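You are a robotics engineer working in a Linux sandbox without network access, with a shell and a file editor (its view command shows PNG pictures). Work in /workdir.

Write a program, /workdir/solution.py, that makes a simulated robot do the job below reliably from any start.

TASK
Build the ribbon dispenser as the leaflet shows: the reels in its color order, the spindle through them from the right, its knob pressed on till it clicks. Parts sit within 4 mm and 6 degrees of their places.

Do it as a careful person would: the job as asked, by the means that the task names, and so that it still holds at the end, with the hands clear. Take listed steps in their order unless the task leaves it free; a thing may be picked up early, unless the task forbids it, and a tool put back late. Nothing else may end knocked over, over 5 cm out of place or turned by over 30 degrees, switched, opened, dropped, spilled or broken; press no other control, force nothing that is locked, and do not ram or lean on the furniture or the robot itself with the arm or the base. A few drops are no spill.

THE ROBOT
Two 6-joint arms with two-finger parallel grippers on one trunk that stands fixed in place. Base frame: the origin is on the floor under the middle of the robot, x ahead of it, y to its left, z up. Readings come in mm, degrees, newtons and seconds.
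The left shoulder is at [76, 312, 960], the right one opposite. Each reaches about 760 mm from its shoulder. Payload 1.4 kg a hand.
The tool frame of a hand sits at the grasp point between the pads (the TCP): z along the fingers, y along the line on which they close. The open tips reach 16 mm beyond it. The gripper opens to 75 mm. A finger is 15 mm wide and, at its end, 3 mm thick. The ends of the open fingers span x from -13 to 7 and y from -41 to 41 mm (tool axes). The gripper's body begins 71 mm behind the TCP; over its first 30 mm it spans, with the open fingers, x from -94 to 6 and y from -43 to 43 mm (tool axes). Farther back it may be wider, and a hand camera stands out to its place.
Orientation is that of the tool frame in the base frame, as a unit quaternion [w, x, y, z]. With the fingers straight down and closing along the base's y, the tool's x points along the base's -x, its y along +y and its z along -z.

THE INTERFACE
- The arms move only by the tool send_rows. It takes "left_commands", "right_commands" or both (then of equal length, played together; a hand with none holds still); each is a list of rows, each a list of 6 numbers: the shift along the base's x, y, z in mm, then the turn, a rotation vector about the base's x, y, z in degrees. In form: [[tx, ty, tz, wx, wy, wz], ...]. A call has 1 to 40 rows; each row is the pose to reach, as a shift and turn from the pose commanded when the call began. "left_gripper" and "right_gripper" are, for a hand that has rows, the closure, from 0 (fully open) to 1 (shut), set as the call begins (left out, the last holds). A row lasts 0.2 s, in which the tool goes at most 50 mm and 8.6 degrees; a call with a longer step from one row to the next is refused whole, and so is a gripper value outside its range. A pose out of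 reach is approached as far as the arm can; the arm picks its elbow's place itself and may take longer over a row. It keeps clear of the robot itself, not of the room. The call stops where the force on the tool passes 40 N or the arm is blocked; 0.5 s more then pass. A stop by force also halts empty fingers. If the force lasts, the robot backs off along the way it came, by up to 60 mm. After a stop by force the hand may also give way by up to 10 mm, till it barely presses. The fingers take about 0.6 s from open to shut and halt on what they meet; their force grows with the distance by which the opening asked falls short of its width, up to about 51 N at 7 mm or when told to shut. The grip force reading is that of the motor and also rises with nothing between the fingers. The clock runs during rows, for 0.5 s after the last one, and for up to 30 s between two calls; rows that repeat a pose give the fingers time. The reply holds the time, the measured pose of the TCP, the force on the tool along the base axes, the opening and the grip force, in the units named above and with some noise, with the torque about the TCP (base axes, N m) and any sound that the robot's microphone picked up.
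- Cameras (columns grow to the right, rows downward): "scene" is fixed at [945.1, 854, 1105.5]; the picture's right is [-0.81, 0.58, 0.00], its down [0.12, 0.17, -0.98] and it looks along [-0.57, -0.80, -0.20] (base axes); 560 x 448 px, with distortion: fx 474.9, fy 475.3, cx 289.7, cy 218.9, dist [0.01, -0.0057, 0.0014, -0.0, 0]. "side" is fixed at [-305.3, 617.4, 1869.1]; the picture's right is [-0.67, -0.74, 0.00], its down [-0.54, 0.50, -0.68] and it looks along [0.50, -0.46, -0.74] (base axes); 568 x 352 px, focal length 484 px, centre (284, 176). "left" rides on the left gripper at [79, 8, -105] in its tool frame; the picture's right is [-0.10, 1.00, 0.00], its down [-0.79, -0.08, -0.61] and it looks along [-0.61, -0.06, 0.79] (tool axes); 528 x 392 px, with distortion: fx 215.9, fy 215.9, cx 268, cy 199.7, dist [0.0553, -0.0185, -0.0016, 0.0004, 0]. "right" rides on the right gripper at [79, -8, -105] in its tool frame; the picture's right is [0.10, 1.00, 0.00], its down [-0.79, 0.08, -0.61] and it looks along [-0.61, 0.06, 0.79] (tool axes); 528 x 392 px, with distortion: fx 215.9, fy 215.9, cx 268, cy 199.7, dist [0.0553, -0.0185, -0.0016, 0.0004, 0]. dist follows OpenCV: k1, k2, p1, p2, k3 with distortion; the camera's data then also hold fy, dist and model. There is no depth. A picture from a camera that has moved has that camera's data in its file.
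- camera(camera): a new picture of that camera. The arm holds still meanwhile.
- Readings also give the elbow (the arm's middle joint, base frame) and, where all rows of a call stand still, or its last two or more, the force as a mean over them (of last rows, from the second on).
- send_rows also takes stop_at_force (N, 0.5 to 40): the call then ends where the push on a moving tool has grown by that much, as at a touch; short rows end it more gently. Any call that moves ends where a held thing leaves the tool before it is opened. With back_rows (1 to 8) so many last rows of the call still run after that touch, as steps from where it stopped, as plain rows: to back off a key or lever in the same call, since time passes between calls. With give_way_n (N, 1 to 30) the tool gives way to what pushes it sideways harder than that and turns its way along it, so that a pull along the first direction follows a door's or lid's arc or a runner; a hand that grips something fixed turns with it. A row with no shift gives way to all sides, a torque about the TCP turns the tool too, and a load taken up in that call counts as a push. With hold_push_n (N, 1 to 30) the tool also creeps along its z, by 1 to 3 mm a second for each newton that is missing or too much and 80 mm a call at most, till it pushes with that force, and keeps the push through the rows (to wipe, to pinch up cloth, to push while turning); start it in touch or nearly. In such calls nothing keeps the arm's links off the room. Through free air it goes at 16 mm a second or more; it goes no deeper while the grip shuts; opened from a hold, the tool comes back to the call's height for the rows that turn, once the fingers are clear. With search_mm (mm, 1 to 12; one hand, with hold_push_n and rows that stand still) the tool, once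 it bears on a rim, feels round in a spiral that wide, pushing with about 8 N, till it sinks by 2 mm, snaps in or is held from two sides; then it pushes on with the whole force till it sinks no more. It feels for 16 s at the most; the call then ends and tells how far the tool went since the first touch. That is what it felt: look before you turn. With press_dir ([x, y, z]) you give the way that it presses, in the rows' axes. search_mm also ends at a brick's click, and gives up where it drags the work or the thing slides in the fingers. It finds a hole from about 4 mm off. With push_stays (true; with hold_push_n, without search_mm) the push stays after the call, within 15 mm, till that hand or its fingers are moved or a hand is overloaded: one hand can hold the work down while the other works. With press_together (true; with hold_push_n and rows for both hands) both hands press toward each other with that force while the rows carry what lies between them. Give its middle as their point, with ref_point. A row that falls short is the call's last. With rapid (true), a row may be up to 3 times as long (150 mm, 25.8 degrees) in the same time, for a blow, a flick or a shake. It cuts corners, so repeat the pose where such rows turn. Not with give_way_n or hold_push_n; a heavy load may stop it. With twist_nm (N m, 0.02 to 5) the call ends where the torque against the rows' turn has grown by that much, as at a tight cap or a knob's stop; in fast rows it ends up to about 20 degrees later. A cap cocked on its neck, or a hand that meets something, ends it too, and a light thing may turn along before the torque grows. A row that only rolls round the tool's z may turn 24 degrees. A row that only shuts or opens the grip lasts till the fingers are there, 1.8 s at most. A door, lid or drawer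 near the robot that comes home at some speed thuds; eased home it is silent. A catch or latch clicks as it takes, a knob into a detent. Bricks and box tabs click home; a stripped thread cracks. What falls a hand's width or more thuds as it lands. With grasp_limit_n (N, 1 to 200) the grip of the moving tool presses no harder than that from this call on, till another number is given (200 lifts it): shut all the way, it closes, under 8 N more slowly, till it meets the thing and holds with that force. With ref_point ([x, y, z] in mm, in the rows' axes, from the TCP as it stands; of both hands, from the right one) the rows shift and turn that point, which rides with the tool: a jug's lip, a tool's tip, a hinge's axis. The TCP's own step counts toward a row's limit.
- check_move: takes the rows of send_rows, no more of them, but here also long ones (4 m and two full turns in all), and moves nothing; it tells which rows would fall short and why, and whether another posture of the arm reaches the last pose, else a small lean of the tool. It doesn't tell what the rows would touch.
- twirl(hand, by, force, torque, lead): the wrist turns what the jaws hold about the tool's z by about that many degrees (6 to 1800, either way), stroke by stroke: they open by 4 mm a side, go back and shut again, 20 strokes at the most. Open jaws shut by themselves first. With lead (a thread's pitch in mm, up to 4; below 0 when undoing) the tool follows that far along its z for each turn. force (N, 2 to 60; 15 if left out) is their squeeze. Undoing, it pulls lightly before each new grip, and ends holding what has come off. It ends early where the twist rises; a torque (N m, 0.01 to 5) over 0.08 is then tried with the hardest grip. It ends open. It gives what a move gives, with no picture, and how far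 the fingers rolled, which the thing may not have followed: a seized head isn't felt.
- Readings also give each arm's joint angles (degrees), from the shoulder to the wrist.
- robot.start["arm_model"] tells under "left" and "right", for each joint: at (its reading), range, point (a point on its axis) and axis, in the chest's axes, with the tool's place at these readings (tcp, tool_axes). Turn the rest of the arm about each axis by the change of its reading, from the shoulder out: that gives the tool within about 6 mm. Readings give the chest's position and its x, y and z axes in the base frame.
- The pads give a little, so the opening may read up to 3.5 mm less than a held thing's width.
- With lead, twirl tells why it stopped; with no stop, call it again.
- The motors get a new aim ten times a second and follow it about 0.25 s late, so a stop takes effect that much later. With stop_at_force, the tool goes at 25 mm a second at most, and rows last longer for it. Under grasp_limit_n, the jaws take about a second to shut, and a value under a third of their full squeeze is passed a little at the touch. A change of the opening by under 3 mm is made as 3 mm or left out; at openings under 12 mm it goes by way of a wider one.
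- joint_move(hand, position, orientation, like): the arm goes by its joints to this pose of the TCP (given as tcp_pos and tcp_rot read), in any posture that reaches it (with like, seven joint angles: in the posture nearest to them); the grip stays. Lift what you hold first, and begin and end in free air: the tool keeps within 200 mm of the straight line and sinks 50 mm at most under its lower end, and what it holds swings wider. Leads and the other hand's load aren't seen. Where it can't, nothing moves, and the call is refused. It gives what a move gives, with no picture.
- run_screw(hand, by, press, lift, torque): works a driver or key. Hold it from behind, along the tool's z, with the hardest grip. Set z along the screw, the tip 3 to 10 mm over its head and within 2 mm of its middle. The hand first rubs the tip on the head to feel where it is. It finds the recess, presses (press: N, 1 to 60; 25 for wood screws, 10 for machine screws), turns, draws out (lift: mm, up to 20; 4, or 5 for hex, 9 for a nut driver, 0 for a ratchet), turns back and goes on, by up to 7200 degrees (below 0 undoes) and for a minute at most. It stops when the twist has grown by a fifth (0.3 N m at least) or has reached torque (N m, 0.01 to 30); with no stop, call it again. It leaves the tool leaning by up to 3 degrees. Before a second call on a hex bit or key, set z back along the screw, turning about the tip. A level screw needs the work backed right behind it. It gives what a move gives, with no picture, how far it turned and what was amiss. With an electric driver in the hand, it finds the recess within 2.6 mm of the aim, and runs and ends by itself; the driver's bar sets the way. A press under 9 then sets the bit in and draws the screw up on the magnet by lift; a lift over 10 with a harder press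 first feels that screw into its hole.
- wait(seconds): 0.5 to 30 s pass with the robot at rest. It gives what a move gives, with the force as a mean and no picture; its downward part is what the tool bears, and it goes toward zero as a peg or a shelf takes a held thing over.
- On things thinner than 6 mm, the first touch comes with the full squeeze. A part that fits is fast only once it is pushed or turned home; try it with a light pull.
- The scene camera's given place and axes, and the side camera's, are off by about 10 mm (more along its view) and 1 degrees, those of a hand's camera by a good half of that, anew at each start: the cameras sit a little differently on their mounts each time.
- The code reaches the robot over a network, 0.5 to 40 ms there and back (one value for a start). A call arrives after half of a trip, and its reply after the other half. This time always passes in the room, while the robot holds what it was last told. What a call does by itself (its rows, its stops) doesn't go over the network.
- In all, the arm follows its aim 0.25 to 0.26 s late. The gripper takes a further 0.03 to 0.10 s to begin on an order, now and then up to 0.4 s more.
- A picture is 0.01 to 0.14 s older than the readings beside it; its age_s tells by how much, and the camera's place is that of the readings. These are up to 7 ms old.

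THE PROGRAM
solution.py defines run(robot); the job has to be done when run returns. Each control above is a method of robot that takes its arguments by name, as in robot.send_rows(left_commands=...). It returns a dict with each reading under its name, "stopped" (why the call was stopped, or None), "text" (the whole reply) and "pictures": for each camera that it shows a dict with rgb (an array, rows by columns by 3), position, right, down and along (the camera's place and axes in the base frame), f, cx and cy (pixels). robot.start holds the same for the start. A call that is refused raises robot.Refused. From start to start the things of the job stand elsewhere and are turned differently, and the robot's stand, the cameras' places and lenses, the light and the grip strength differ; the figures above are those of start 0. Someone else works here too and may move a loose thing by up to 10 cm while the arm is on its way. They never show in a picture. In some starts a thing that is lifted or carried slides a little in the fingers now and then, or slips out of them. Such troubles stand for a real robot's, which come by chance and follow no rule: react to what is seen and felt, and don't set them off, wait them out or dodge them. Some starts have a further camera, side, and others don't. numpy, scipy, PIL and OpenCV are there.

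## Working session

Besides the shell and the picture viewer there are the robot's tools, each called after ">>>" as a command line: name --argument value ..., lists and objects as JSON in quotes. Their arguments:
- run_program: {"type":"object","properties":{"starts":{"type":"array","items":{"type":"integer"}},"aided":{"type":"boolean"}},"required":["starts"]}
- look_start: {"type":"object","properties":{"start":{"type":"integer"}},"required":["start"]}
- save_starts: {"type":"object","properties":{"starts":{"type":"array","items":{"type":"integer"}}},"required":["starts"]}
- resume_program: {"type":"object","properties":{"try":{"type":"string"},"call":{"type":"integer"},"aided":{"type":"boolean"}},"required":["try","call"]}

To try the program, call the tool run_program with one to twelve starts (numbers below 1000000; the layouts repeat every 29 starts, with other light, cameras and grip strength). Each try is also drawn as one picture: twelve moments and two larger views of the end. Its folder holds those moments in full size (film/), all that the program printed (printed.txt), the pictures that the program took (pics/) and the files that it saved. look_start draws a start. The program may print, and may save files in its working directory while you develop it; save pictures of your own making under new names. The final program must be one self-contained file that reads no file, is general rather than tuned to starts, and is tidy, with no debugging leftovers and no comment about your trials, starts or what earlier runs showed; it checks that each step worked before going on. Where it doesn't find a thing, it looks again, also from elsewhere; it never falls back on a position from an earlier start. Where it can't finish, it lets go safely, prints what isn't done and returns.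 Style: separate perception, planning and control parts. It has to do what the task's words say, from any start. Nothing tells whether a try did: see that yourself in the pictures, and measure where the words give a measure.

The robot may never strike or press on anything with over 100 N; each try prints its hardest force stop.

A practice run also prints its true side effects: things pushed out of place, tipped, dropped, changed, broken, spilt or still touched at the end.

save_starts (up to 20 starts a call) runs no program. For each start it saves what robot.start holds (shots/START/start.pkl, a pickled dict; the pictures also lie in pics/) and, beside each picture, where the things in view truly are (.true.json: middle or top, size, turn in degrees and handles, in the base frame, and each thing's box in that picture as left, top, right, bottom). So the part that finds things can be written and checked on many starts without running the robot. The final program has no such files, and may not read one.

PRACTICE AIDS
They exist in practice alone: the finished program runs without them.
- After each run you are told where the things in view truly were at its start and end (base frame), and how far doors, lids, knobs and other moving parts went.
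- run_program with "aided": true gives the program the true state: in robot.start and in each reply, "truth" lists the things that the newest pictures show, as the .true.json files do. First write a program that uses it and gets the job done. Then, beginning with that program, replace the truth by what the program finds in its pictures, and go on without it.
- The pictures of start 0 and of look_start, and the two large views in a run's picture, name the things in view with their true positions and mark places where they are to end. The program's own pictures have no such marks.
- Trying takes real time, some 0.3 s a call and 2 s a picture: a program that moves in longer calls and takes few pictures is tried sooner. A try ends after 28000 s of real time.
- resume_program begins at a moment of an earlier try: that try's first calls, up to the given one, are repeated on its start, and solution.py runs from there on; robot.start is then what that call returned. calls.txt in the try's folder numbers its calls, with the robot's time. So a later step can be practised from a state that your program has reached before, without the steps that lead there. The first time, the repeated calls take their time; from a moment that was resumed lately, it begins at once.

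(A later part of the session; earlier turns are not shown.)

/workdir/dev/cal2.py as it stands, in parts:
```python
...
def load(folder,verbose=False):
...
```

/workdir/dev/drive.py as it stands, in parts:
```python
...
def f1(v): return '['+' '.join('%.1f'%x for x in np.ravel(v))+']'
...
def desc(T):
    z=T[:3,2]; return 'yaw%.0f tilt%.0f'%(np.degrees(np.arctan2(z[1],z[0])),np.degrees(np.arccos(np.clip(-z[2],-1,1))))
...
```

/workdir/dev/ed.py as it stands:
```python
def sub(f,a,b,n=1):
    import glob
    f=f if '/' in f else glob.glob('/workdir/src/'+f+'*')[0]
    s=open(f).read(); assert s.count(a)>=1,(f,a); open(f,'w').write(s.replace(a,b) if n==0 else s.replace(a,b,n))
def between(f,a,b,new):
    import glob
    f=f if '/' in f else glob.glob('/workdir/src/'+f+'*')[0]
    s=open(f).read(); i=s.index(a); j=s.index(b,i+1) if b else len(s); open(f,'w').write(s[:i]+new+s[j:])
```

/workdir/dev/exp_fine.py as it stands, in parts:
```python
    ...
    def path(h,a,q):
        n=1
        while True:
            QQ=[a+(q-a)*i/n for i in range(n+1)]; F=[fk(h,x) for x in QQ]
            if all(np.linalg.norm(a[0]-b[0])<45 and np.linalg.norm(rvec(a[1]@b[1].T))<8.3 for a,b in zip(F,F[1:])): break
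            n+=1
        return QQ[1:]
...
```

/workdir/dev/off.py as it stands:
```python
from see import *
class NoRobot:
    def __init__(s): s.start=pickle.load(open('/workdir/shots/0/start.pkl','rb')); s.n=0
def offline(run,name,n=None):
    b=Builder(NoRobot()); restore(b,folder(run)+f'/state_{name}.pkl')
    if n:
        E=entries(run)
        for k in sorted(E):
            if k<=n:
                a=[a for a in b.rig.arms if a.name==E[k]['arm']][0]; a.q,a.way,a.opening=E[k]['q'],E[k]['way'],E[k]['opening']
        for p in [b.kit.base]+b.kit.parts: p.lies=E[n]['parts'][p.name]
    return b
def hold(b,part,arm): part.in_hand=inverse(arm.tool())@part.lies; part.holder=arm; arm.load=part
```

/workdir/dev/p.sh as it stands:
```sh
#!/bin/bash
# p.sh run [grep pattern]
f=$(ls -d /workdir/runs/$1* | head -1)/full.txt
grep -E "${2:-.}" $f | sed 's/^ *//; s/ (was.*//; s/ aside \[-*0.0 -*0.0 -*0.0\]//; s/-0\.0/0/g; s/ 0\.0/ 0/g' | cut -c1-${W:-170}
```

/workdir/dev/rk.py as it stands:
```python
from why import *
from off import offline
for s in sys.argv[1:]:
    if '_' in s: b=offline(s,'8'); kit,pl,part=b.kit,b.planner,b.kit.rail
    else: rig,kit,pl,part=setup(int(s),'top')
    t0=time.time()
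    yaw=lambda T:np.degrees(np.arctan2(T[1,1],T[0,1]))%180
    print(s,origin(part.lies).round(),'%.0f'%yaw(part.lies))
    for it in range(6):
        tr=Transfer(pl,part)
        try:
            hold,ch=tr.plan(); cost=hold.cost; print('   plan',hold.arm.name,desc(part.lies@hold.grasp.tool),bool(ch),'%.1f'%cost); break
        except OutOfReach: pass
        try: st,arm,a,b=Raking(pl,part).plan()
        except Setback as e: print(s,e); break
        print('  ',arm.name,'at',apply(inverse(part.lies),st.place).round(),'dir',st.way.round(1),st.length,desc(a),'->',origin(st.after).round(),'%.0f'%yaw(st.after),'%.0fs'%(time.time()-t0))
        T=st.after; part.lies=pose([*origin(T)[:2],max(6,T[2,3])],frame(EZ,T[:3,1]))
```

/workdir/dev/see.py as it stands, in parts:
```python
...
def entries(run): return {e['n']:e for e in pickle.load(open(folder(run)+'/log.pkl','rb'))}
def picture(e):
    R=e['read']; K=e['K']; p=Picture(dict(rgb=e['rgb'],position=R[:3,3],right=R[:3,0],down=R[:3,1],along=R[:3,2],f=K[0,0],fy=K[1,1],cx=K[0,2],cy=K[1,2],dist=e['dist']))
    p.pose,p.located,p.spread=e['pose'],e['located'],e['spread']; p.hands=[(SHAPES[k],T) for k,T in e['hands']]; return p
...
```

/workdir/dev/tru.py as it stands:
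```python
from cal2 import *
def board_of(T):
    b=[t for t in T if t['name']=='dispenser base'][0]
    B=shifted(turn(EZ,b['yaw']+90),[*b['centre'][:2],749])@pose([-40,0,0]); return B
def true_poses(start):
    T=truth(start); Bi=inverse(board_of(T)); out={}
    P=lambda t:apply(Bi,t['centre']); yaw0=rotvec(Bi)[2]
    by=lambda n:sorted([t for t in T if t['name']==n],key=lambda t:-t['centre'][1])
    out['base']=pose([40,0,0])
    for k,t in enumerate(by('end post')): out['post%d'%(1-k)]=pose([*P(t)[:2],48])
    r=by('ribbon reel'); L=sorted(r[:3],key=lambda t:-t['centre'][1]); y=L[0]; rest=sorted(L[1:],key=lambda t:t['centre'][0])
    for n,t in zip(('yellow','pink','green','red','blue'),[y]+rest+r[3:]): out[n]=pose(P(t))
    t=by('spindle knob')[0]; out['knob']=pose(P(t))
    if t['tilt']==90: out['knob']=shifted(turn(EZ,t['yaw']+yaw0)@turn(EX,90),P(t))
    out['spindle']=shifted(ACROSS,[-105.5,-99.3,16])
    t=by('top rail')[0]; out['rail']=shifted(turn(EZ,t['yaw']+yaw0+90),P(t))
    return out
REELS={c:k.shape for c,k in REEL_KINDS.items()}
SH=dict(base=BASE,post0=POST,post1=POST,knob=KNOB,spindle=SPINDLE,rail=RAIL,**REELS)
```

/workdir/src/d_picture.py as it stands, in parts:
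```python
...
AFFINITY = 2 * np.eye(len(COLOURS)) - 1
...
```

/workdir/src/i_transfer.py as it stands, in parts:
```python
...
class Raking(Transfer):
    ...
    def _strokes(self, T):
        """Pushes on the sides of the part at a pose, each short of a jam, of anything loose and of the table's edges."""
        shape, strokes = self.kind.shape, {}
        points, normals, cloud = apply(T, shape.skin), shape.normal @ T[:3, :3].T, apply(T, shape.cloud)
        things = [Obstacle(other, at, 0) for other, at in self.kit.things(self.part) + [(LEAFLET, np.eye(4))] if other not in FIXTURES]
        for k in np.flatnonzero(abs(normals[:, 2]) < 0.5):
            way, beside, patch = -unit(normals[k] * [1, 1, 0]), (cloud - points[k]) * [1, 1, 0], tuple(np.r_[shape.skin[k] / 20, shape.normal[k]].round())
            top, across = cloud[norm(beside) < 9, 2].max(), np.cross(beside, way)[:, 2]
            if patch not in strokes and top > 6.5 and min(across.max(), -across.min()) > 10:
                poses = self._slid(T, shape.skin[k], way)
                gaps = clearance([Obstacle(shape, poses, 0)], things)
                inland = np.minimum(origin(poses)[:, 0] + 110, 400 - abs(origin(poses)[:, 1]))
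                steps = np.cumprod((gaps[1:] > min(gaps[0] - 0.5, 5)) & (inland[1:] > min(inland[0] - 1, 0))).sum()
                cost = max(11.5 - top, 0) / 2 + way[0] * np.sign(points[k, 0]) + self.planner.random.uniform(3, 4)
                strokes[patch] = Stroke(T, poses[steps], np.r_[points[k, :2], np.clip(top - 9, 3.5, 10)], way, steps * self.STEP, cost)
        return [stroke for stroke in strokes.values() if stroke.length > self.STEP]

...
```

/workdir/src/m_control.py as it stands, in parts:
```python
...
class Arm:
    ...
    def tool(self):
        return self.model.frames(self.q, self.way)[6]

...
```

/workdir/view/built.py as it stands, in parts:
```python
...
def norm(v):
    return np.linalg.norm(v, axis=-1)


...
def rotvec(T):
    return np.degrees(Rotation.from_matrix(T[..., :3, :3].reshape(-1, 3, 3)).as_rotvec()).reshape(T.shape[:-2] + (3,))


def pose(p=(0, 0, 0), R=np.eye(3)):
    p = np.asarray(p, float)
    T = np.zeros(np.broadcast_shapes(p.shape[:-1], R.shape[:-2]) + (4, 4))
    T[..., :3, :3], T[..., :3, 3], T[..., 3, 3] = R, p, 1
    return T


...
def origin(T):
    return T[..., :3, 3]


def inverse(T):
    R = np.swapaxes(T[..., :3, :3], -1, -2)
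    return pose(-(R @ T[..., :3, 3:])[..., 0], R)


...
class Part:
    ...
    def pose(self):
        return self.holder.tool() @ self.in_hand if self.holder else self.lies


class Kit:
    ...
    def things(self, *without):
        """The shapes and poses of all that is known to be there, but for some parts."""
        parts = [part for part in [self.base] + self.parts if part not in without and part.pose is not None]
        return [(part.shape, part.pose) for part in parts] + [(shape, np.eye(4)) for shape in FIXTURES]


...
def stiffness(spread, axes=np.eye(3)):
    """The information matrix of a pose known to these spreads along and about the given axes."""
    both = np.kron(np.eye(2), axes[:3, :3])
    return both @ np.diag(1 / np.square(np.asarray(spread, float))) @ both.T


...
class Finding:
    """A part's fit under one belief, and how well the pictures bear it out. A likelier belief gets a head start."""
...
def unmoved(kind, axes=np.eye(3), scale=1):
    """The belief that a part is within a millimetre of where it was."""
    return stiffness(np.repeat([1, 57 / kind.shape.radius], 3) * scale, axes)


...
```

```bash
cd /workdir && python3 - <<'E'
import sys; sys.path.insert(0,'dev')
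from ed import *
sub('i_','''inland = np.minimum(origin(poses)[:, 0] + 110, 400 - abs(origin(poses)[:, 1]))''','''inland = ([150, 400] - abs(origin(poses)[:, :2] - [40, 0])).min(1)''')
E
python3 dev/rk.py 034_start18 9 | cut -c1-120; dev/p.sh 034_start24 | awk '/saved 6/{f=1} f' | grep -v "stops so" | head -14;  dev/p.sh 034_start17 | awk '/saved 6/{f=1} f' | grep -E "PLAN|^spin|SEAT" | head -24; python3 - <<'E'
import sys; sys.path.insert(0,'/workdir/dev')
from drive import *
for r in ('24','17'):
  L=pickle.load(open(f'/workdir/runs/034_start{r}/log.pkl','rb')); s=pickle.load(open(f'/workdir/runs/034_start{r}/state_6.pkl','rb')); n=s['n']; print(-origin(s['arms'][0]['model'].stand).round(), rotvec(s['arms'][0]['model'].stand).round())
  for e in L:
    if n<e['n']<n+60: print(e['n'],e['arm'],e['located'],f1(origin(e['tool'])),desc(e['tool']),'cam',f1(origin(e['pose'])),f1(e['pose'][:3,2]))
E
```

```text
034_start18 [ 157. -263.    6.] 89
   right at [ -2. 100.  -2.] dir [-0. -1. -0.] 70.0 y-20 t40 -> [ 156. -332.    6.] 93 4s
   right at [ -2. 100.  -2.] dir [ 0.1 -1.  -0. ] 60.0 y-26 t32 -> [ 160. -392.    6.] 97 5s
   right at [15. -1. -2.] dir [-1.  -0.1 -0. ] 70.0 y-40 t46 -> [  98. -381.    6.] 31 6s
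   plan right y31 t40 False 2.7
9 [ 176. -342.    4.] 73
   right at [-15. -67.  -3.] dir [ 1.  -0.3 -0. ] 30.0 y-34 t40 -> [ 189. -346.    4.] 87 3s
   right at [15. 64. -2.] dir [-1.   0.1 -0. ] 70.0 y1 t52 -> [ 155. -344.    6.] 119 3s
   plan right y-61 t40 False 3.7
== saved 6 call 392 t 769 real 589
[392] PLAN spindle: right w24 yaw-0 tilt4 direct cost 0  0.1s
[402] grasped, opening 22.8
[403] line -> tips [-147.0 0.3 -8.6] turn [-0.1 0 0.4] F [-1.0 0.2 -1.1]
[411] base hidden
[411] measured tips [0 -205.9 -3.2] turn [-0.1 0 -0.2] base [0.0 0 0]
[415] aimed in 4, J1, hover 7.1 tips [0.3 -187.5 -0.2] turn [-0.2 0 0]
[417] base hidden
[417] measured tips [1.5 -193.7 0.2] turn [-0.1 0 0] base [0.0 0 0]
[418] aimed in 1, J1, hover 5.8 tips [0.2 -187.5 -0.2] turn [0.1 0 0]
[419] line -> tips [0.3 -179.7 -0.2] turn [0.2 0 -0.2] F [1.2 -1.4 -1.1]
[421] base hidden
[421] measured tips [0.2 -181.0 -0.2] turn [0.3 0 -0.3] base [0.0 0 0]
spindle: no picture shows whether the spindle goes in
[381] PLAN spindle: right w24 yaw-179 tilt0 direct cost 0  0.1s
spindle: no picture shows whether the spindle goes in
[401] PLAN spindle: right w24 yaw0 tilt30 direct cost 0  0.1s
spindle: no picture shows whether the spindle goes in
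[411] PLAN spindle: right w24 yaw1 tilt29 direct cost 0  0.1s
spindle: no picture shows whether the spindle goes in
[421] PLAN spindle: right w24 yaw1 tilt30 direct cost 0.1  0.2s
spindle: no picture shows whether the spindle goes in
[434] PLAN spindle: right w24 yaw1 tilt30 direct cost 0.2  0.1s
spindle: no picture shows whether the spindle goes in
[442] PLAN spindle: right w24 yaw1 tilt29 direct cost 0.3  0.1s
spindle: no picture shows whether the spindle goes in
[451] PLAN spindle: right w24 yaw1 tilt30 direct cost 0.4  0.1s
spindle: no picture shows whether the spindle goes in
[461] PLAN spindle: right w24 yaw1 tilt30 direct cost 0.5  0.3s
[498] SEATED spindle tips [-0.2 0.1 -0.3] turn [0 0 0] base [0.2 0.1 -0.1]
[507] PLAN knob: right w24 yaw-103 tilt15 mat to left w24 at [-100.0 -120.0 10.0] cost 5.1  5.2s
[526] PLAN knob: left w24 yaw-25 tilt45 direct cost 2.0  0.5s
[574] SEATED knob tips [-0.3 -0.5 -0.1] turn [-0.4 0 -0.1] base [0.2 -0.2 -0.1]
[597] PLAN top rail: right w30 yaw-55 tilt40 direct cost 2.9  0.5s
[630] SEATED top rail tips [-0.6 0.2 -0.1 -0.7 0.2 0] turn [0.0 0 0] base [0.1 0 -0.1]
[ 549. -145.  753.] [ 0. -0.  0.]
398 right True [-110.2 -101.9 69.4] yaw1 tilt4 cam [-130.6 -21.7 181.3] [0.1 -0.6 -0.8]
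400 right True [-104.5 -101.7 25.1] yaw1 tilt4 cam [-125.7 -21.5 136.9] [0.1 -0.6 -0.8]
404 right True [-105.8 -101.3 52.9] yaw2 tilt4 cam [-127.1 -21.4 164.9] [0.1 -0.6 -0.8]
410 right True [33.4 -306.7 55.3] yaw0 tilt60 cam [-70.9 -226.6 101.1] [0.7 -0.6 -0.4]
411 left True [36.4 -12.7 191.9] yaw-66 tilt65 cam [39.3 120.4 186.9] [-0.0 -1.0 0.1]
416 right True [35.5 -294.3 58.8] yaw0 tilt60 cam [-69.5 -214.7 103.8] [0.7 -0.6 -0.3]
417 left True [36.4 -12.7 192.3] yaw-66 tilt65 cam [39.2 120.4 187.3] [-0.0 -1.0 0.1]
420 right True [33.1 -281.6 57.0] yaw0 tilt60 cam [-71.1 -201.9 103.5] [0.7 -0.6 -0.4]
421 left True [36.6 -12.7 192.5] yaw-66 tilt65 cam [39.4 120.4 187.4] [-0.0 -1.0 0.1]
425 right True [37.0 -307.4 59.4] yaw0 tilt30 cam [-31.9 -227.6 150.3] [0.4 -0.6 -0.7]
429 right True [37.9 -292.5 60.2] yaw1 tilt30 cam [-31.4 -213.6 151.7] [0.5 -0.6 -0.7]
432 right True [36.2 -281.6 60.6] yaw0 tilt31 cam [-32.4 -201.6 151.5] [0.4 -0.6 -0.7]
436 right True [35.9 -304.8 60.9] yaw1 tilt30 cam [-32.3 -225.5 152.8] [0.4 -0.6 -0.7]
439 right True [37.6 -291.3 60.3] yaw2 tilt30 cam [-30.8 -212.8 152.7] [0.4 -0.6 -0.7]
442 right True [35.6 -281.6 61.6] yaw1 tilt30 cam [-32.5 -202.2 153.4] [0.4 -0.6 -0.7]
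446 right True [36.6 -304.3 62.9] yaw2 tilt30 cam [-32.1 -225.5 154.8] [0.4 -0.6 -0.7]
448 right True [36.0 -293.2 61.3] yaw2 tilt30 cam [-32.4 -214.5 153.5] [0.4 -0.6 -0.7]
[489. -98. 756.] [ 0. -1.  1.]
385 right True [-102.8 -101.8 70.1] yaw-55 tilt0 cam [-114.0 -20.5 181.4] [0.1 -0.6 -0.8]
387 right True [-105.0 -101.3 25.4] yaw168 tilt0 cam [-115.0 -20.4 137.2] [0.1 -0.6 -0.8]
391 right True [-105.1 -101.3 54.7] yaw-180 tilt0 cam [-115.0 -20.3 166.4] [0.1 -0.6 -0.8]
394 right True [36.9 -307.3 58.7] yaw-1 tilt30 cam [-27.5 -225.8 150.0] [0.4 -0.6 -0.6]
398 right True [37.5 -292.5 60.0] yaw1 tilt30 cam [-27.7 -212.4 151.9] [0.4 -0.6 -0.7]
400 right True [35.0 -280.5 60.6] yaw0 tilt30 cam [-29.8 -199.7 152.3] [0.4 -0.6 -0.7]
404 right True [34.8 -305.0 60.2] yaw0 tilt29 cam [-29.8 -224.6 152.3] [0.4 -0.6 -0.7]
408 right True [36.9 -294.9 60.4] yaw0 tilt29 cam [-27.2 -214.0 152.5] [0.4 -0.6 -0.7]
410 right True [35.7 -279.4 60.9] yaw0 tilt29 cam [-28.5 -198.7 153.0] [0.4 -0.6 -0.7]
414 right True [34.4 -306.2 60.2] yaw1 tilt30 cam [-30.5 -225.8 152.1] [0.4 -0.6 -0.7]
418 right True [38.0 -292.6 61.8] yaw0 tilt30 cam [-28.0 -212.1 152.9] [0.4 -0.6 -0.6]
420 right True [34.3 -281.2 61.8] yaw0 tilt30 cam [-30.8 -200.4 153.3] [0.4 -0.6 -0.7]
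424 right True [33.9 -302.9 60.8] yaw0 tilt30 cam [-31.0 -222.3 152.5] [0.4 -0.6 -0.7]
429 right True [36.2 -292.8 61.9] yaw1 tilt30 cam [-29.0 -212.4 153.7] [0.4 -0.6 -0.7]
433 right True [34.4 -280.0 61.7] yaw1 tilt30 cam [-30.2 -199.6 153.9] [0.4 -0.6 -0.7]
437 right True [35.8 -304.0 61.8] yaw1 tilt30 cam [-29.9 -224.0 153.6] [0.4 -0.6 -0.7]
439 right True [35.6 -293.0 61.9] yaw1 tilt30 cam [-29.4 -213.4 154.5] [0.4 -0.6 -0.7]
```

```bash
cd /workdir && W=120 dev/p.sh 034_start13 | awk '/saved 7/{f=1} /saved 8/{f=0} f' | grep -v "stops so" | sed 's/ turn \[[^]]*\]//' | head -64
```

```text
== saved 7 call 462 t 849 real 630
[471] knob moved [0.2 -0.4 0 0 0 159.6]
[471] PLAN knob: right w24 yaw-116 tilt15 mat to left w24 at [-60.0 0 10.0] cost 5.1  5.5s
[479] grasped, opening 22.1
[484] knob held moved [0.7 0 -0.5 -2.2 -2.6 0]
[489] PLAN knob: left w24 yaw-25 tilt45 direct cost 2.0  0.6s
[498] grasped, opening 22.8
[500] knob held moved [-2.9 2.3 2.3 2.0 4.7 0]
[506] measured tips [0.4 32.7 -0.4] base [0.0 -0.1 0.2]
[514] grasped, opening 22.4
[518] aimed in 3, J1, hover 5.1 tips [0.1 11.0 -0.1]
[519] measured tips [1.6 14.8 0.2] base [0.1 0.2 0.1]
[519] aimed in 0, J1, hover 3.8 tips [0 11.0 0.2]
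[520] line -> tips [1.9 9.5 -0.5] F [1.2 1.7 0]
[521] line -> tips [-2.0 16.5 -0.6] F [-3.7 0.4 0.4]
[523] aimed in 2, J1, hover 6.3 tips [-0.2 11.0 0]
[524] measured tips [2.9 19.1 0] base [0.0 -0.3 -0.1]
[525] aimed in 1, J1, hover 4.4 tips [-0.3 11.0 0.2]
[526] line -> tips [0.8 10.7 -0.5] F [-0.2 1.4 0.1]
[527] line -> tips [1.5 17.0 0.8] F [-1.8 0.9 -0.4]
[528] aimed in 1, J1, hover 5.7 tips [0.1 11.0 0.5] aside [0.5 0 0.5]
[529] measured tips [2.6 16.6 0.9] base [-0.1 0 0]
[529] aimed in 0, J1, hover 5.6 tips [0.1 11.0 0.8] aside [0.5 0 0.5]
[530] line -> tips [3.1 10.3 -0.9] F [-4.1 2.8 -0.5]
[531] line -> tips [0.4 16.5 0] F [2.7 0.2 -1.5]
[532] aimed in 1, J1, hover 5.3 tips [-1.4 11.0 -0.1] aside [-1.0 0 -0.1]
[533] measured tips [0.8 16.6 0] base [0.0 -0.1 0]
[534] aimed in 1, J1, hover 6.1 tips [-1.0 11.0 0] aside [-1.0 0 -0.1]
[535] line -> tips [2.2 10.3 -1.5] F [-4.5 2.8 -0.2]
[536] line -> tips [0.6 17.5 -1.0] F [-3.0 0.1 -1.3]
[538] aimed in 2, J1, hover 6.0 tips [0.8 11.0 -0.7] aside [1.0 0 -0.8]
[539] measured tips [2.7 15.1 -0.5] base [0 0 -0.1]
[539] aimed in 0, J1, hover 4.1 tips [0.9 11.0 -0.5] aside [1.0 0 -0.8]
[540] line -> tips [2.0 8.7 -1.5] F [-4.6 2.2 0.8]
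[541] line -> tips [2.0 15.8 1.7] F [4.0 -0.3 -0.8]
[541] aimed in 0, J1, hover 4.8 tips [-0.1 11.0 1.6] aside [-0.3 0 1.4]
[542] measured tips [2.5 17.2 1.5] base [0.0 -0.1 0]
[542] aimed in 0, J1, hover 6.2 tips [-0.1 11.0 1.5] aside [-0.3 0 1.4]
[543] line -> tips [2.8 9.5 -1.5] F [-4.0 2.1 0.6]
[544] line -> tips [-0.9 15.9 -2.1] F [-0.6 -0.6 1.0]
[545] aimed in 1, J1, hover 5.5 tips [-1.2 11.0 -1.2] aside [-0.9 0 -1.4]
[546] measured tips [1.2 15.9 -0.7] base [0 0.1 0]
[548] aimed in 2, J1, hover 4.8 tips [-1.0 11.0 -1.2] aside [-0.9 0 -1.4]
[549] line -> tips [0.7 9.0 -2.1] F [-4.6 1.0 -0.2]
[550] line -> tips [-0.9 15.9 -0.9] F [0.7 0.5 -0.4]
[551] aimed in 1, J1, hover 5.5 tips [1.6 11.0 0.7] aside [1.7 0 0.5]
[552] measured tips [3.9 17.1 0.7] base [0.1 0 0]
[552] aimed in 0, J1, hover 6.1 tips [1.3 11.0 0.7] aside [1.7 0 0.5]
[553] line -> tips [2.8 8.9 -0.4] F [-4.3 2.2 -0.1]
[554] line -> tips [-0.4 14.9 0.1] F [0.1 0 -0.3]
[555] aimed in 1, J1, hover 5.2 tips [-1.3 11.0 0.8] aside [-1.7 0 0.9]
[556] measured tips [0.8 15.1 0.8] base [0 0 0]
[557] aimed in 1, J1, hover 4.4 tips [-1.5 11.0 0.9] aside [-1.7 0 0.9]
[558] line -> tips [-0.7 7.3 1.7] F [0.3 1.5 0.5]
[559] line -> tips [0.6 17.2 -1.7] F [0.5 0.1 -0.9]
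[562] aimed in 3, J1, hover 4.8 tips [0.6 11.0 -1.7] aside [0.7 0 -1.9]
[563] measured tips [2.4 14.9 -1.5] base [0 0.1 0]
[566] aimed in 3, J1, hover 4.6 tips [0.8 11.0 -1.8] aside [0.7 0 -1.9]
[567] line -> tips [0.7 7.5 -2.1] F [-2.6 2.0 -0.2]
[568] line -> tips [-0.8 16.3 -1.3] F [-0.3 -0.4 -0.8]
knob: the knob does not find its way in
[574] PLAN knob: left w24 yaw-61 tilt42 direct cost 0.3  0.2s
[580] measured tips [3.9 30.5 4.9] base [0.0 -0.1 0]
[590] grasped, opening 22.4
```

```bash
cd /workdir && W=130 dev/p.sh 034_start13 | awk '/saved 7/{f=1} /saved 8/{f=0} f' | grep -v "stops so" | grep -vE "aimed|measured|line" | tail -22; sed -n '/^def held_finding/,/^def /p;/^class Finding/,/^def /p' src/g_search.py; F=1 S=250 C=4 python3 dev/see.py 034_start13 knob,spindle 35 497 500 505 506 519 579 580
```

```text
== saved 7 call 462 t 849 real 630
[471] knob moved [0.2 -0.4 0 0 0 159.6]
[471] PLAN knob: right w24 yaw-116 tilt15 mat to left w24 at [-60.0 0 10.0] cost 5.1  5.5s
[479] grasped, opening 22.1
[484] knob held moved [0.7 0 -0.5 -2.2 -2.6 0]
[489] PLAN knob: left w24 yaw-25 tilt45 direct cost 2.0  0.6s
[498] grasped, opening 22.8
[500] knob held moved [-2.9 2.3 2.3 2.0 4.7 0]
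[514] grasped, opening 22.4
knob: the knob does not find its way in
[574] PLAN knob: left w24 yaw-61 tilt42 direct cost 0.3  0.2s
[590] grasped, opening 22.4
[627] PLAN knob: left w24 yaw-71 tilt38 direct cost 0.4  0.2s
[638] spindle moved [-0.5 -1.9 -1.6 0.1 0 0]
[642] grasped, opening 22.4
[663] PLAN knob: left w24 yaw-69 tilt38 direct cost 0.3  0.2s
[669] knob held moved [3.3 -0.4 -1.5 5.3 0 6.1]
[678] grasped, opening 22.4
[702] SEATED knob tips [-0.3 -0.5 -0.2] turn [0 0 -0.3] base [0.3 -0.3 0]
class Finding:
    """A part's fit under one belief, and how well the pictures bear it out. A likelier belief gets a head start."""

    def __init__(self, kind, T, pictures, others, prior, head_start=0.0, blurs=(3, 2, 1.2, 0.7)):
        fit = Fit(kind.shape, T, pictures, others, prior, blurs)
        self.pose, self.pictures, self.support = fit.pose, pictures, fit.support
        self.colours, self.seen = agreement(kind.shape, fit.pose, pictures, others)
        self.worth = (self.colours + 2 * self.support) * self.seen ** 0.1 + head_start
        self.sure = shows_enough(kind.shape, self.seen) and (self.colours > 0.2 and self.support > 0.35 or self.colours > 0 and self.support > 0.55)


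def most_likely(found):
def held_finding(kind, T, tool, pictures, others):
    """The likeliest fit of a held part, which may have slid or turned between the pads. One picture alone is easily misread."""
    slid, lead = stiffness([4, 1.5, 4, 3, 8, 3], tool), 0.03 if len(pictures) > 1 else 0.2
    steady = Finding(kind, T, pictures, others, unmoved(kind, tool, [1, 0.7, 1, 0.7, 1, 0.7]), 0.07 + lead)
    best = most_likely([steady, Finding(kind, T, pictures, others, slid)])
    slides = [pose(step * axis) for axis in (EX, EZ) for step in (-4, 4)] + [turn(EY, angle * 50 / max(kind.shape.radius, 50)) for angle in (-7, 7)]
    for _ in range(4):
        starts = tool @ np.array(slides) @ inverse(tool) @ best.pose
        other = most_likely([Finding(kind, start, pictures, others, slid, blurs=(2, 1.2, 0.7)) for start in starts])
        if other.worth < best.worth + lead * best.sure:
            break
        best = other
    return best


def hole_contrast(T, pictures, others, depth, radius):
```

View /workdir/view/a.png

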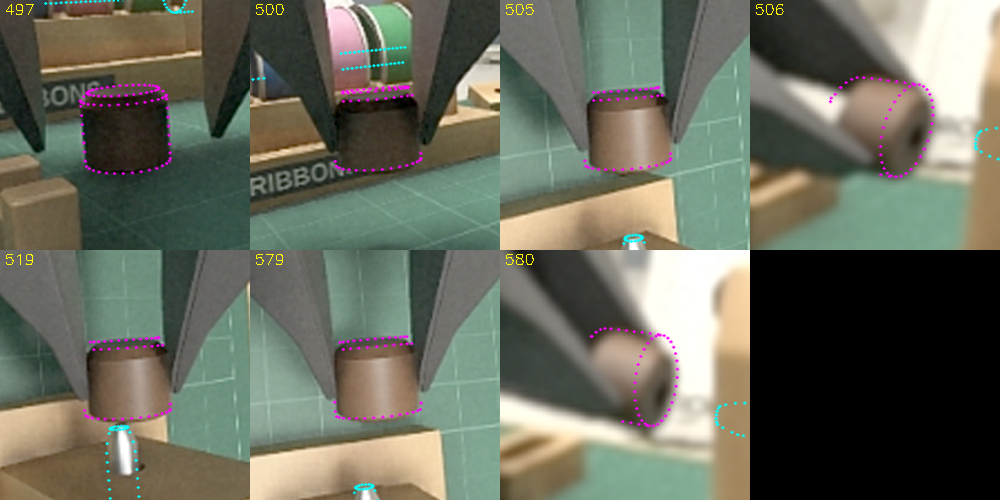

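```bash
cd /workdir && cat src/e_fitting.py; sed -n '1,/^class Finding/p' src/g_search.py; sed -n '/^def most_likely/,/^def held_finding/p' src/g_search.py
```

```text
def in_sight(picture, points, others):
    """Which points of the board frame the picture shows, with the hands and other things in the way."""
    local = apply(inverse(picture.pose), points)
    shown = (local[:, 2] > 20) & (norm(local[:, :2]) < 1.7 * local[:, 2]) & picture.inside(picture.pixels(local), 4)
    for shape, T in list(others) + picture.hands:
        if shown.any():
            back = inverse(T)
            shown[shown] = ~shape.hides(apply(back, origin(picture.pose)), apply(back, points[shown]), 1.5)
    return shown


class EdgeSearch:
    """The lines that a shape should show in a picture, and the picture's edges found across each of them."""

    STEP = 0.5

    def __init__(self, picture, shape, T, others, reach):
        rows = shape.outline(apply(inverse(T), origin(picture.pose)))
        rows = rows[in_sight(picture, apply(T, shape.edge[rows]), others)]
        points = apply(T, shape.edge[rows])
        self.uv = picture.project(points)
        gradient = np.stack([picture.project(points + 0.1 * axis) - self.uv for axis in np.eye(3)], -1) * 10
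        tangent = (gradient @ (shape.tangent[rows] @ T[:3, :3].T)[:, :, None])[..., 0]
        self.weight = np.minimum(norm(tangent) * shape.length[rows] / 3, 1)
        tangent = unit(tangent)
        self.across = tangent[:, ::-1] * [1, -1]
        slope = (self.across[:, None] @ gradient)[:, 0]
        self.jacobian = np.c_[slope, np.radians(np.cross(points - origin(T), slope))]
        steps = np.arange(-reach - 1.5, reach + 1.6, self.STEP)
        self.offset = self.strength = np.zeros((0, len(steps) - 4))
        if len(rows):
            left, right = shape.left[rows] @ T[:3, :3].T, shape.right[rows] @ T[:3, :3].T
            sight = origin(picture.pose) - points
            inward = -np.sign((slope * (left + right)).sum(1)) * ((sight * left).sum(1) * (sight * right).sum(1) < 0)
            self._find_edges(picture, steps, tangent, shape.edge_colour[rows], inward)

    def _find_edges(self, picture, steps, tangent, colour, inward):
        """Bare steel shows by its hue, not by its glints; an edge with a foreign colour on its inner side counts for little."""
        line = self.uv[:, None] + steps[:, None] * self.across[:, None]
        profile = sum(picture.sample(picture.smooth, line + k * tangent[:, None]) for k in (-1.2, 0, 1.2)) / 3
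        steel = colour == COLOURS.index("grey")
        profile[steel] *= (150 / (profile[steel].mean(2, keepdims=True) + 10)) ** 0.85
        inner = picture.lookup(picture.colours, line[:, 2:-2] + 1.5 * (inward[:, None] * self.across)[:, None])
        foreign = (AFFINITY[colour[:, None], inner] < 0) & ((colour >= 0) & (inward != 0))[:, None]
        change = norm(profile[:, 2:] - profile[:, :-2])
        before, at, after = change[:, :-2], change[:, 1:-1], change[:, 2:]
        peak = (at > before) & (at >= after)
        self.offset = steps[2:-2] + peak * self.STEP * (after - before) / (2 * np.maximum(2 * at - before - after, 1e-6))
        contrast = at / (norm(profile[:, 2:-2]) + 40)
        self.strength = peak * contrast ** 2 / (contrast ** 2 + np.where(steel, 0.04, 0.08)[:, None] ** 2) * np.where(foreign, 0.15, 1)

    def pull(self, step, blur):
        """For the shape moved by a small step: how surely each line point has an edge near it, and how far off that is."""
        miss = self.offset - (self.jacobian @ step)[:, None]
        vote = self.strength * np.exp(-0.5 * (miss / blur) ** 2)
        total = vote.sum(1)
        return self.weight * total / (total + 0.15), (vote * miss).sum(1) / np.maximum(total, 1e-9)


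def stiffness(spread, axes=np.eye(3)):
    """The information matrix of a pose known to these spreads along and about the given axes."""
    both = np.kron(np.eye(2), axes[:3, :3])
    return both @ np.diag(1 / np.square(np.asarray(spread, float))) @ both.T


class Fit:
    """A shape's pose as the edges in some pictures give it, from a start near it and a prior belief."""

    # The points of one edge err alike, so each counts for less than a measurement of its own.
    TRUST = 0.3

    def __init__(self, shape, start, pictures, others, prior, blurs=(3, 2, 1.2, 0.7)):
        self.pose = start
        for blur in blurs:
            searches = [EdgeSearch(picture, shape, self.pose, others, np.ceil(2 * blur + 1)) for picture in pictures]
            J = np.vstack([search.jacobian for search in searches])
            step, away, trust = np.zeros(6), difference(self.pose, start), self.TRUST / max(blur, 1)
            for _ in range(6):
                weight, miss = np.hstack([search.pull(step, blur) for search in searches])
                information = trust * J.T @ (J * weight[:, None]) + prior
                step += np.linalg.solve(information, trust * J.T @ (weight * miss) - prior @ (away + step))
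            self.pose = nudged(self.pose, step)
        self.support = weight.sum() / max(sum(search.weight.sum() for search in searches), 1)
        self.spread = np.sqrt(np.diag(np.linalg.inv(information)))


def agreement(shape, T, pictures, others):
    """How well the pictures' colours agree with a shape at a pose (-1 to 1), and how much of it they show."""
    points, normals = apply(T, shape.skin - 0.8 * shape.normal), shape.normal @ T[:3, :3].T
    total = seen = 0
    for picture in pictures:
        facing = (unit(origin(picture.pose) - points) * normals).sum(1)
        rows = np.flatnonzero(facing > 0.25)
        rows = rows[in_sight(picture, points[rows] + 2.5 * normals[rows], others)]
        says = AFFINITY[shape.colour[rows], picture.lookup(picture.colours, picture.project(points[rows]))]
        total += facing[rows] @ np.where(shape.colour[rows] == COLOURS.index("grey"), np.maximum(says, -0.3), says)
        seen += facing[rows].sum()
    return total / max(seen, 1), seen / len(points)


def shows_enough(shape, seen):
    """Whether so much of a shape's skin is enough to judge by."""
    return seen > min(0.035, 1200 / (len(shape.skin) * shape.skin_step ** 2))


class Search:
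    """Looks for one kind of part among the pixels that no known thing explains, in whatever pose it lies."""

    FIELD = np.mgrid[-200:320:7, -520:480:7, 0:1].reshape(3, -1).T.astype(float)
    LEVELS = (-3, 8, 18, 35, 55)
    RIM = [(Shape([(box(x, y, [TABLE_TOP, 0]), "wood")], skin_step=60), np.eye(4)) for s in (1, -1) for x, y in
           [([154 * s, 160 * s], [y, y + 120]) for y in range(-420, 420, 120)] + [([x, x + 80], [414 * s, 420 * s]) for x in range(-160, 160, 80)]]

    def __init__(self, kind, pictures, known):
        self.kind, self.pictures, self.known = kind, pictures, known
        self.random = np.random.default_rng(len(pictures))
        shape = kind.shape
        main, rest = np.flatnonzero(shape.colour == kind.colour), np.flatnonzero(shape.colour != kind.colour)
        self.rows = np.r_[self.random.permutation(main)[:70], self.random.permutation(rest)[:50]]
        self.layer = (shape.colour[self.rows] != kind.colour).astype(int)
        self.marked = shape.skin[main]
        self.evidence = [self._evidence(picture) for picture in pictures]

    def _evidence(self, picture):
        """What each pixel says for the part's colour and for grey. Known things and wide areas of one colour say nothing."""
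        free = ~picture.covered(self.known + picture.hands + self.RIM)
        layers = []
        for colour, size in ((self.kind.colour, norm(self.marked.std(0))), (COLOURS.index("grey"), 15)):
            says = (AFFINITY[colour][picture.colours] * free).astype(np.float32)
            around = cv2.blur(cv2.blur((says > 0).astype(np.float32), (int(3 * size),) * 2), (int(3 * size),) * 2)
            layers.append(np.where(says > 0, says * np.clip(2 - 2.5 * around, 0, 1), says))
        return np.dstack(layers + [free.astype(np.float32)])

    def _shown(self, k, points):
        """The evidence of one picture at points of the board frame, and whether it has any."""
        picture = self.pictures[k]
        local = apply(inverse(picture.pose), points)
        uv = picture.pixels(local)
        inside = picture.inside(uv) & (norm(local[..., :2]) < 1.7 * local[..., 2]) & (local[..., 2] < 600)
        return picture.lookup(self.evidence[k], uv) * inside[..., None]

    def seeds(self):
        """Points of space that have the part's colour in most of the pictures that show them."""
        points = np.vstack([self.FIELD + z * EZ for z in self.LEVELS])
        points = points[(LEAFLET.distance(points) > 0) & ((points[:, 2] < 20) | (abs(points[:, :2]) < MAT_HALF).all(1))]
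        evidence = sum(self._shown(k, points) for k in range(len(self.pictures)))
        share = evidence[:, 0] / (evidence[:, 2] + 1.5)
        best = np.argsort(-share)[:1500]
        return points[best[share[best] > max(0.1, 0.4 * share.max())]]

    def scores(self, poses):
        shape = self.kind.shape
        points = apply(poses, (shape.skin - 0.8 * shape.normal)[self.rows])
        normals = shape.normal[self.rows] @ np.swapaxes(poses[:, :3, :3], 1, 2)
        total = np.zeros(len(poses))
        for k, picture in enumerate(self.pictures):
            rows = np.flatnonzero(self._shown(k, points[:, ::20])[..., 2].any(1))
            says = self._shown(k, points[rows])[:, np.arange(len(self.rows)), self.layer]
            total[rows] += (np.maximum((unit(origin(picture.pose) - points[rows]) * normals[rows]).sum(-1), 0) * says).sum(1)
        floor = np.where((abs(points[..., :2]) < MAT_HALF + 6).all(-1), 0, TABLE_TOP)
        lowest = (points[..., 2] - floor).min(1)
        unlikely = np.clip(np.maximum(-lowest - 1, (lowest - 3) / 20) / 10, 0, 0.5) + (LEAFLET.distance(origin(poses)) < -10)
        return total - abs(total) * unlikely

    def guesses(self, seeds, count=2500):
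        random, rests = self.random, self.kind.rests
        poses = turn(EZ, random.uniform(0, 360, count)) @ rests[random.integers(len(rests), size=count)]
        loose = random.random((count, 1)) < 0.3
        poses = nudged(poses, random.normal(size=(count, 6)) * [0, 0, 0, 15, 15, 0] * loose)
        marks = apply(poses, self.marked[random.integers(len(self.marked), size=(count, 1))])[:, 0]
        return shifted(poses, (seeds[random.integers(len(seeds), size=count)] - marks) * np.where(loose, 1, [1, 1, 0]))

    def candidates(self):
        """A few unlike poses that explain the colours best."""
        seeds = self.seeds()
        if not len(seeds):
            return []
        poses = self.guesses(seeds)
        scores = self.scores(poses)
        poses = self._varied(poses[np.argsort(-scores)[:900]], 32, 0.4)
        lever = 60 / self.kind.shape.radius
        for size in (7, 5, 4, 3.5, 3, 2, 1.5, 1):
            steps = self.random.normal(size=(len(poses), 30, 6)) * size * [1, 1, 0.5, lever, lever, lever]
            steps *= self.random.random(steps.shape) < 0.6
            steps[:, 0] = 0
            if size == 4:
                steps = np.outer(np.arange(0, 360, 3), np.r_[0 * EZ, EZ]) + 0 * steps[:, :1]
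            tries = nudged(poses[:, None], steps)
            scores = self.scores(tries.reshape(-1, 4, 4)).reshape(len(poses), -1)
            poses = self._varied(tries[np.arange(len(poses)), scores.argmax(1)][np.argsort(-scores.max(1))], 10 + int(3 * size), 0.05)
        return self._varied(poses, 10, 0.3)

    def _varied(self, poses, count, share):
        """The first of some poses that differ by a share of the part's size; no one place may take many of them."""
        shape, kept = self.kind.shape, []
        most = count // 2 if shape.radius > 50 else count // 5
        for T in poses:
            near = [other for other in kept if norm(apply(other, shape.middle) - apply(T, shape.middle)) < 2.5 * min(shape.radius, 40)]
            if len(kept) < count and len(near) < most and all(apart(self.kind, T, other) > share * min(shape.radius, 40) for other in near):
                kept.append(T)
        return np.array(kept)

    def best(self, last_seen=None):
        """The pose that colours and edges both bear out best, or None."""
        found = []
        for T in list(self.candidates()) + ([] if last_seen is None else [last_seen]):
            pictures = nearest_pictures(self.pictures, self.kind.shape, T, self.known)
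            found += findings(self.kind, T, pictures, self.known) if pictures else []
        if not found:
            return None
        best = most_likely(found)
        starts = [best.pose @ pose(step) for step in np.vstack([np.eye(3), -np.eye(3)]) * 5]
        for T in starts + [best.pose @ turn(axis, 90) for axis in (EX, EY, -EX) if self.kind is KNOB_KIND]:
            found += findings(self.kind, T, best.pictures, self.known, (2, 1.2, 0.7))
        best = most_likely(found)
        if not best.sure or best.support < 0.42 or best.seen < 0.05:
            return None
        T = facing(self.kind, best.pose, self.pictures, self.known)
        return most_likely(findings(self.kind, T, best.pictures, self.known, (1.2, 0.7))).pose


class Finding:
def most_likely(found):
    return max(found, key=lambda finding: finding.worth)


def unmoved(kind, axes=np.eye(3), scale=1):
    """The belief that a part is within a millimetre of where it was."""
    return stiffness(np.repeat([1, 57 / kind.shape.radius], 3) * scale, axes)


def base_findings(kind, T, pictures, others, blurs=(3, 2, 1.2, 0.7)):
    """Fits of the base, which always stands level: shifted freely, and about where it was."""
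    start = pose(origin(T) * [1, 1, 0], frame(EZ, T[:3, 1]))
    return [Finding(kind, start, pictures, others, stiffness([shift, shift, 0.05, 0.05, 0.05, yaw]), head_start, blurs)
            for shift, yaw, head_start in ((5, 5, 0), (0.8, 0.3, 0.1))]


def findings(kind, T, pictures, others, blurs=(3, 2, 1.2, 0.7)):
    """Fits of a part that no hand holds: in any pose near T, and resting level."""
    if kind in (BASE_KIND, FRAME_KIND):
        return base_findings(kind, T, pictures, others, blurs)
    free, level = Finding(kind, T, pictures, others, stiffness([5, 5, 2, 5, 5, 8]), 0, blurs), stiffness([5, 5, 0.05, 0.05, 0.05, 8])
    head_start = 0.15 if len(pictures) > 1 else 0.3
    return [free] + [Finding(kind, rest, pictures, others, level, head_start, blurs) for rest in rests_near(kind, free.pose)]


def seat_findings(kind, T, home, way_in, pictures, others):
    """Fits of a part that its seat guides: at home, and slid back along its way in."""
    home = kind.nearest(home, T)
    sliding = unmoved(kind)
    sliding[:3, :3] -= 0.95 * np.outer(way_in, way_in)
    slid = Finding(kind, shifted(home, way_in * min(way_in @ (origin(T) - origin(home)), 0)), pictures, others, sliding, 0.25)
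    return [Finding(kind, home, pictures, others, unmoved(kind, scale=0.7), 0.3)] + [slid] * bool(way_in @ (origin(slid.pose) - origin(home)) < 0)


def held_finding(kind, T, tool, pictures, others):
```

```bash
cd /workdir && sed -n '/^def locate/,/^def /p' src/d_picture.py | head -24; grep -n "spread" src/*.py | cut -c1-170; cat > dev/t.py <<'E'
from off import *
E=entries('034_start13')
for n in (497,500,505,506,519,579,580,668,669): e=E[n]; print(n,e['arm'],e['located'],e['fit'],np.round(e['spread'],2) if np.size(e['spread'])<7 else np.sqrt(np.diag(e['spread'])).round(2),'d %.0f'%norm(origin(e['pose'])-origin(e['parts']['knob'])),f1(origin(e['pose'])),f1(origin(inverse(e['tool'])@e['parts']['knob'])) if e['arm']=='left' else '')
E
python3 dev/t.py
```

```text
def locate(picture, guess, lean=3.0):
    """Sets the picture's pose over the board from the grid, or to the guess where it shows too little of that."""
    lines = GridLines(picture)
    tight = (1.0, 0.7, 0.6, 0.5, 0.5)
    T, count, share, spread = lines.refine(guess, (4, 3, 2, 1.5, 1.2) + tight)
    if share < 0.7:
        tries = [lines.refine(start, (2, 2, 1.5, 1.2) + tight, every=3) for start in lines.lock(guess, lean)]
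        tries = [found for found in tries if found[0][2, 3] > 0.6 * guess[2, 3]]
        if tries:
            T, count, share, spread = lines.refine(max(tries, key=lambda t: t[2])[0], tight)
    away = difference(T, guess)
    picture.located = count >= 250 and share >= 0.6 and max(spread[:3]) < 0.8 and abs(away[2]) < 5 * lean and norm(away[3:]) < 1.8 * lean
    picture.pose = on_nearest_square(T, guess) if picture.located else guess
    picture.spread, picture.grid_fit = spread, (count, share)
    return lines
src/a_geometry.py:101:    """Points spread evenly over the plane across an axis, from its middle outward; the second lies 1 from the first."""
src/d_picture.py:38:        self.located, self.spread = False, None
src/d_picture.py:148:        """Pulls the pose onto the nearest lines. Gives it with the number and share of points that fit and its spread."""
src/d_picture.py:226:    T, count, share, spread = lines.refine(guess, (4, 3, 2, 1.5, 1.2) + tight)
src/d_picture.py:231:            T, count, share, spread = lines.refine(max(tries, key=lambda t: t[2])[0], tight)
src/d_picture.py:233:    picture.located = count >= 250 and share >= 0.6 and max(spread[:3]) < 0.8 and abs(away[2]) < 5 * lean and norm(away[3:]) < 1.8 * lean
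src/d_picture.py:235:    picture.spread, picture.grid_fit = spread, (count, share)
src/e_fitting.py:60:def stiffness(spread, axes=np.eye(3)):
src/e_fitting.py:61:    """The information matrix of a pose known to these spreads along and about the given axes."""
src/e_fitting.py:63:    return both @ np.diag(1 / np.square(np.asarray(spread, float))) @ both.T
src/e_fitting.py:84:        self.spread = np.sqrt(np.diag(np.linalg.inv(information)))
src/f_calibration.py:67:        return sight.q, sight.way, sight.picture.pose, np.hypot(self.NOISE, 3 * sight.picture.spread) + doubt
src/i_transfer.py:79:    def _spread(self, holds):
src/i_transfer.py:214:        change = self._best_change(starts, self._spread(finals))
src/i_transfer.py:218:            change = self._best_change(starts, self._spread(self._between(finals)))
src/i_transfer.py:228:        for rough, _, giver, *_ in self._changes(holds, self._spread(finals[:8])):
497 left True (2540, np.float64(0.8146235071845767)) [0.01 0.02 0.02 0.01 0.01 0.01] d 139 [-182.3 60.3 39.1] [0.2 0.6 13.5]
500 left True (4036, np.float64(0.9212062090169203)) [0.01 0.02 0.02 0.   0.01 0.01] d 135 [-181.8 60.6 69.1] [1.5 0.9 9.4]
505 left True (3125, np.float64(0.8441575700460279)) [0.04 0.04 0.02 0.01 0.01 0.  ] d 135 [-31.5 147.0 166.5] [1.5 1.0 10.0]
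506 right True (1921, np.float64(0.9521791159250912)) [0.05 0.07 0.08 0.01 0.02 0.01] d 300 [-203.6 -23.8 132.1] 
519 left True (2889, np.float64(0.8487043809234186)) [0.05 0.05 0.02 0.01 0.01 0.  ] d 135 [-32.2 126.5 166.1] [1.7 0.9 9.9]
579 left True (4470, np.float64(0.8909808455458902)) [0.04 0.04 0.01 0.01 0.01 0.  ] d 135 [1.9 135.9 186.7] [2.1 0.3 10.1]
580 right True (2394, np.float64(0.9677190461749016)) [0.06 0.06 0.07 0.01 0.01 0.01] d 300 [-204.2 -23.3 128.7] 
668 left True (2117, np.float64(0.8138701269835251)) [0.03 0.06 0.03 0.02 0.02 0.01] d 139 [-79.8 137.3 117.5] [0.2 -0.0 13.3]
669 right True (981, np.float64(0.8906473489334279)) [0.19 0.16 0.31 0.04 0.05 0.02] d 301 [-157.6 4.1 240.0] 
```

```bash
cd /workdir && cat > dev/t.py <<'E'
from off import *
E=entries('034_start13')
b=offline('034_start13','7',506); kit=b.kit; kn=kit.knob
good=inverse(E[497]['tool'])@E[497]['parts']['knob']; good=pose([0.2,0.2,13.3],good[:3,:3])
for ns in ((500,),(505,),(505,506),(579,580),(668,669)):
    e=E[ns[0]]; ps=[picture(E[n]) for n in ns]; tool=e['tool']; others=kit.things(kn)
    for nm,T in(('good',tool@good),('was',tool@inverse(E[500]['tool'])@E[500]['parts']['knob'])):
        for pn,pr in (('steady',unmoved(KNOB_KIND, tool, [1, 0.7, 1, 0.7, 1, 0.7])),('slid',stiffness([4, 1.5, 4, 3, 8, 3], tool))):
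            f=Finding(KNOB_KIND,T,ps,others,pr); print(ns,nm,pn,f1(origin(inverse(tool)@f.pose)),'worth %.2f col %.2f sup %.2f seen %.2f'%(f.worth,f.colours,f.support,f.seen),f.sure)
print(COLOURS); print(AFFINITY[COLOURS.index('brown')])
E
python3 dev/t.py; sed -n '/^def colours_of/,/^class/p' src/d_picture.py | head -30;  sed -n 1,34p src/d_picture.py
```

```text
(500,) good steady [-0.0 0.3 13.2] worth 1.72 col 0.65 sup 0.71 seen 0.16 True
(500,) good slid [1.4 0.9 9.4] worth 2.02 col 0.79 sup 0.81 seen 0.17 True
(500,) was steady [1.6 0.9 9.2] worth 2.02 col 0.79 sup 0.81 seen 0.17 True
(500,) was slid [2.2 1.1 8.2] worth 2.01 col 0.79 sup 0.81 seen 0.17 True
(505,) good steady [-0.2 0.1 13.5] worth 1.31 col 0.44 sup 0.56 seen 0.17 True
(505,) good slid [-1.9 -0.2 16.3] worth 1.38 col 0.41 sup 0.62 seen 0.17 True
(505,) was steady [1.7 0.6 9.4] worth 1.59 col 0.59 sup 0.65 seen 0.17 True
(505,) was slid [2.0 0.2 9.2] worth 1.54 col 0.57 sup 0.63 seen 0.18 True
(505, 506) good steady [0.2 0.1 12.9] worth 1.61 col 0.61 sup 0.59 seen 0.37 True
(505, 506) good slid [0.5 0.2 11.9] worth 1.78 col 0.73 sup 0.62 seen 0.36 True
(505, 506) was steady [1.5 1.0 10.0] worth 1.71 col 0.72 sup 0.58 seen 0.38 True
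(505, 506) was slid [0.9 0.5 11.3] worth 1.77 col 0.72 sup 0.62 seen 0.37 True
(579, 580) good steady [0.2 0.2 13.0] worth 1.75 col 0.68 sup 0.63 seen 0.34 True
(579, 580) good slid [0.3 0.2 12.1] worth 1.82 col 0.70 sup 0.66 seen 0.34 True
(579, 580) was steady [1.6 0.8 9.9] worth 1.87 col 0.80 sup 0.64 seen 0.36 True
(579, 580) was slid [1.0 0.7 11.1] worth 1.84 col 0.77 sup 0.64 seen 0.34 True
(668, 669) good steady [0.1 0.1 13.4] worth 1.38 col 0.24 sup 0.65 seen 0.33 True
(668, 669) good slid [-0.1 -0.1 13.7] worth 1.36 col 0.23 sup 0.65 seen 0.31 True
(668, 669) was steady [1.8 0.6 9.7] worth 1.11 col 0.18 sup 0.52 seen 0.38 False
(668, 669) was slid [0.2 0.1 13.3] worth 1.32 col 0.18 sup 0.64 seen 0.36 True
('mat', 'grey', 'dull', 'wood', 'brown', 'red', 'yellow', 'blue', 'pink', 'green')
[-1.  -1.   0.3  0.3  1.  -1.  -1.  -1.  -1.  -1. ]
# ======================================================================================
# Perception: pictures, and where their camera stands over the board
#
# The board frame has its origin in the middle of the cutting mat's face, x away from the
# robot, y to its left and z up. The mat's grid gives each picture's true pose in it.
# ======================================================================================

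GRID = 20.0
GRID_HALF = np.array([140.0, 400.0])
BOLD_LINE = (2, 0)
MAT_HALF = np.array([154.0, 414.0])
SQUARES = np.arange(-15, 16)

# Logarithms of red and of blue over green, less those of the mat, which takes out the light's and the camera's cast.
HUES = (("mat", 0, 0), ("grey", 0.39, 0.11), ("wood", 0.6, -0.24), ("wood", 0.78, -0.48), ("brown", 0.61, -0.04),
        ("red", 1.3, 0.15), ("red", 1.05, 0.03), ("yellow", 0.55, -0.8), ("yellow", 0.45, -0.62), ("blue", -0.03, 0.56),
        ("pink", 0.72, 0.3), ("green", -0.16, -0.25), ("green", -0.33, -0.34))
USUAL_MAT = (76, 109, 90)

# How well a thing of one colour (row) explains a pixel of another (column).
AFFINITY = 2 * np.eye(len(COLOURS)) - 1
AFFINITY[:, COLOURS.index("dull")] = 0
for _thing, _pixel, _value in (("wood", "brown", 0.6), ("brown", "wood", 0.3), ("brown", "dull", 0.3), ("grey", "dull", 0.5)):
    AFFINITY[COLOURS.index(_thing), COLOURS.index(_pixel)] = _value


class Picture:
    """An image with its lens, the pose that the robot reads for it and its pose over the board."""

    def __init__(self, data):
        self.rgb = np.asarray(data["rgb"])
        self.height, self.width = self.rgb.shape[:2]
        u, _, v = np.linalg.svd(np.array([data["right"], data["down"], data["along"]], float).T)
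        self.read_pose = pose(data["position"], u @ v)
```

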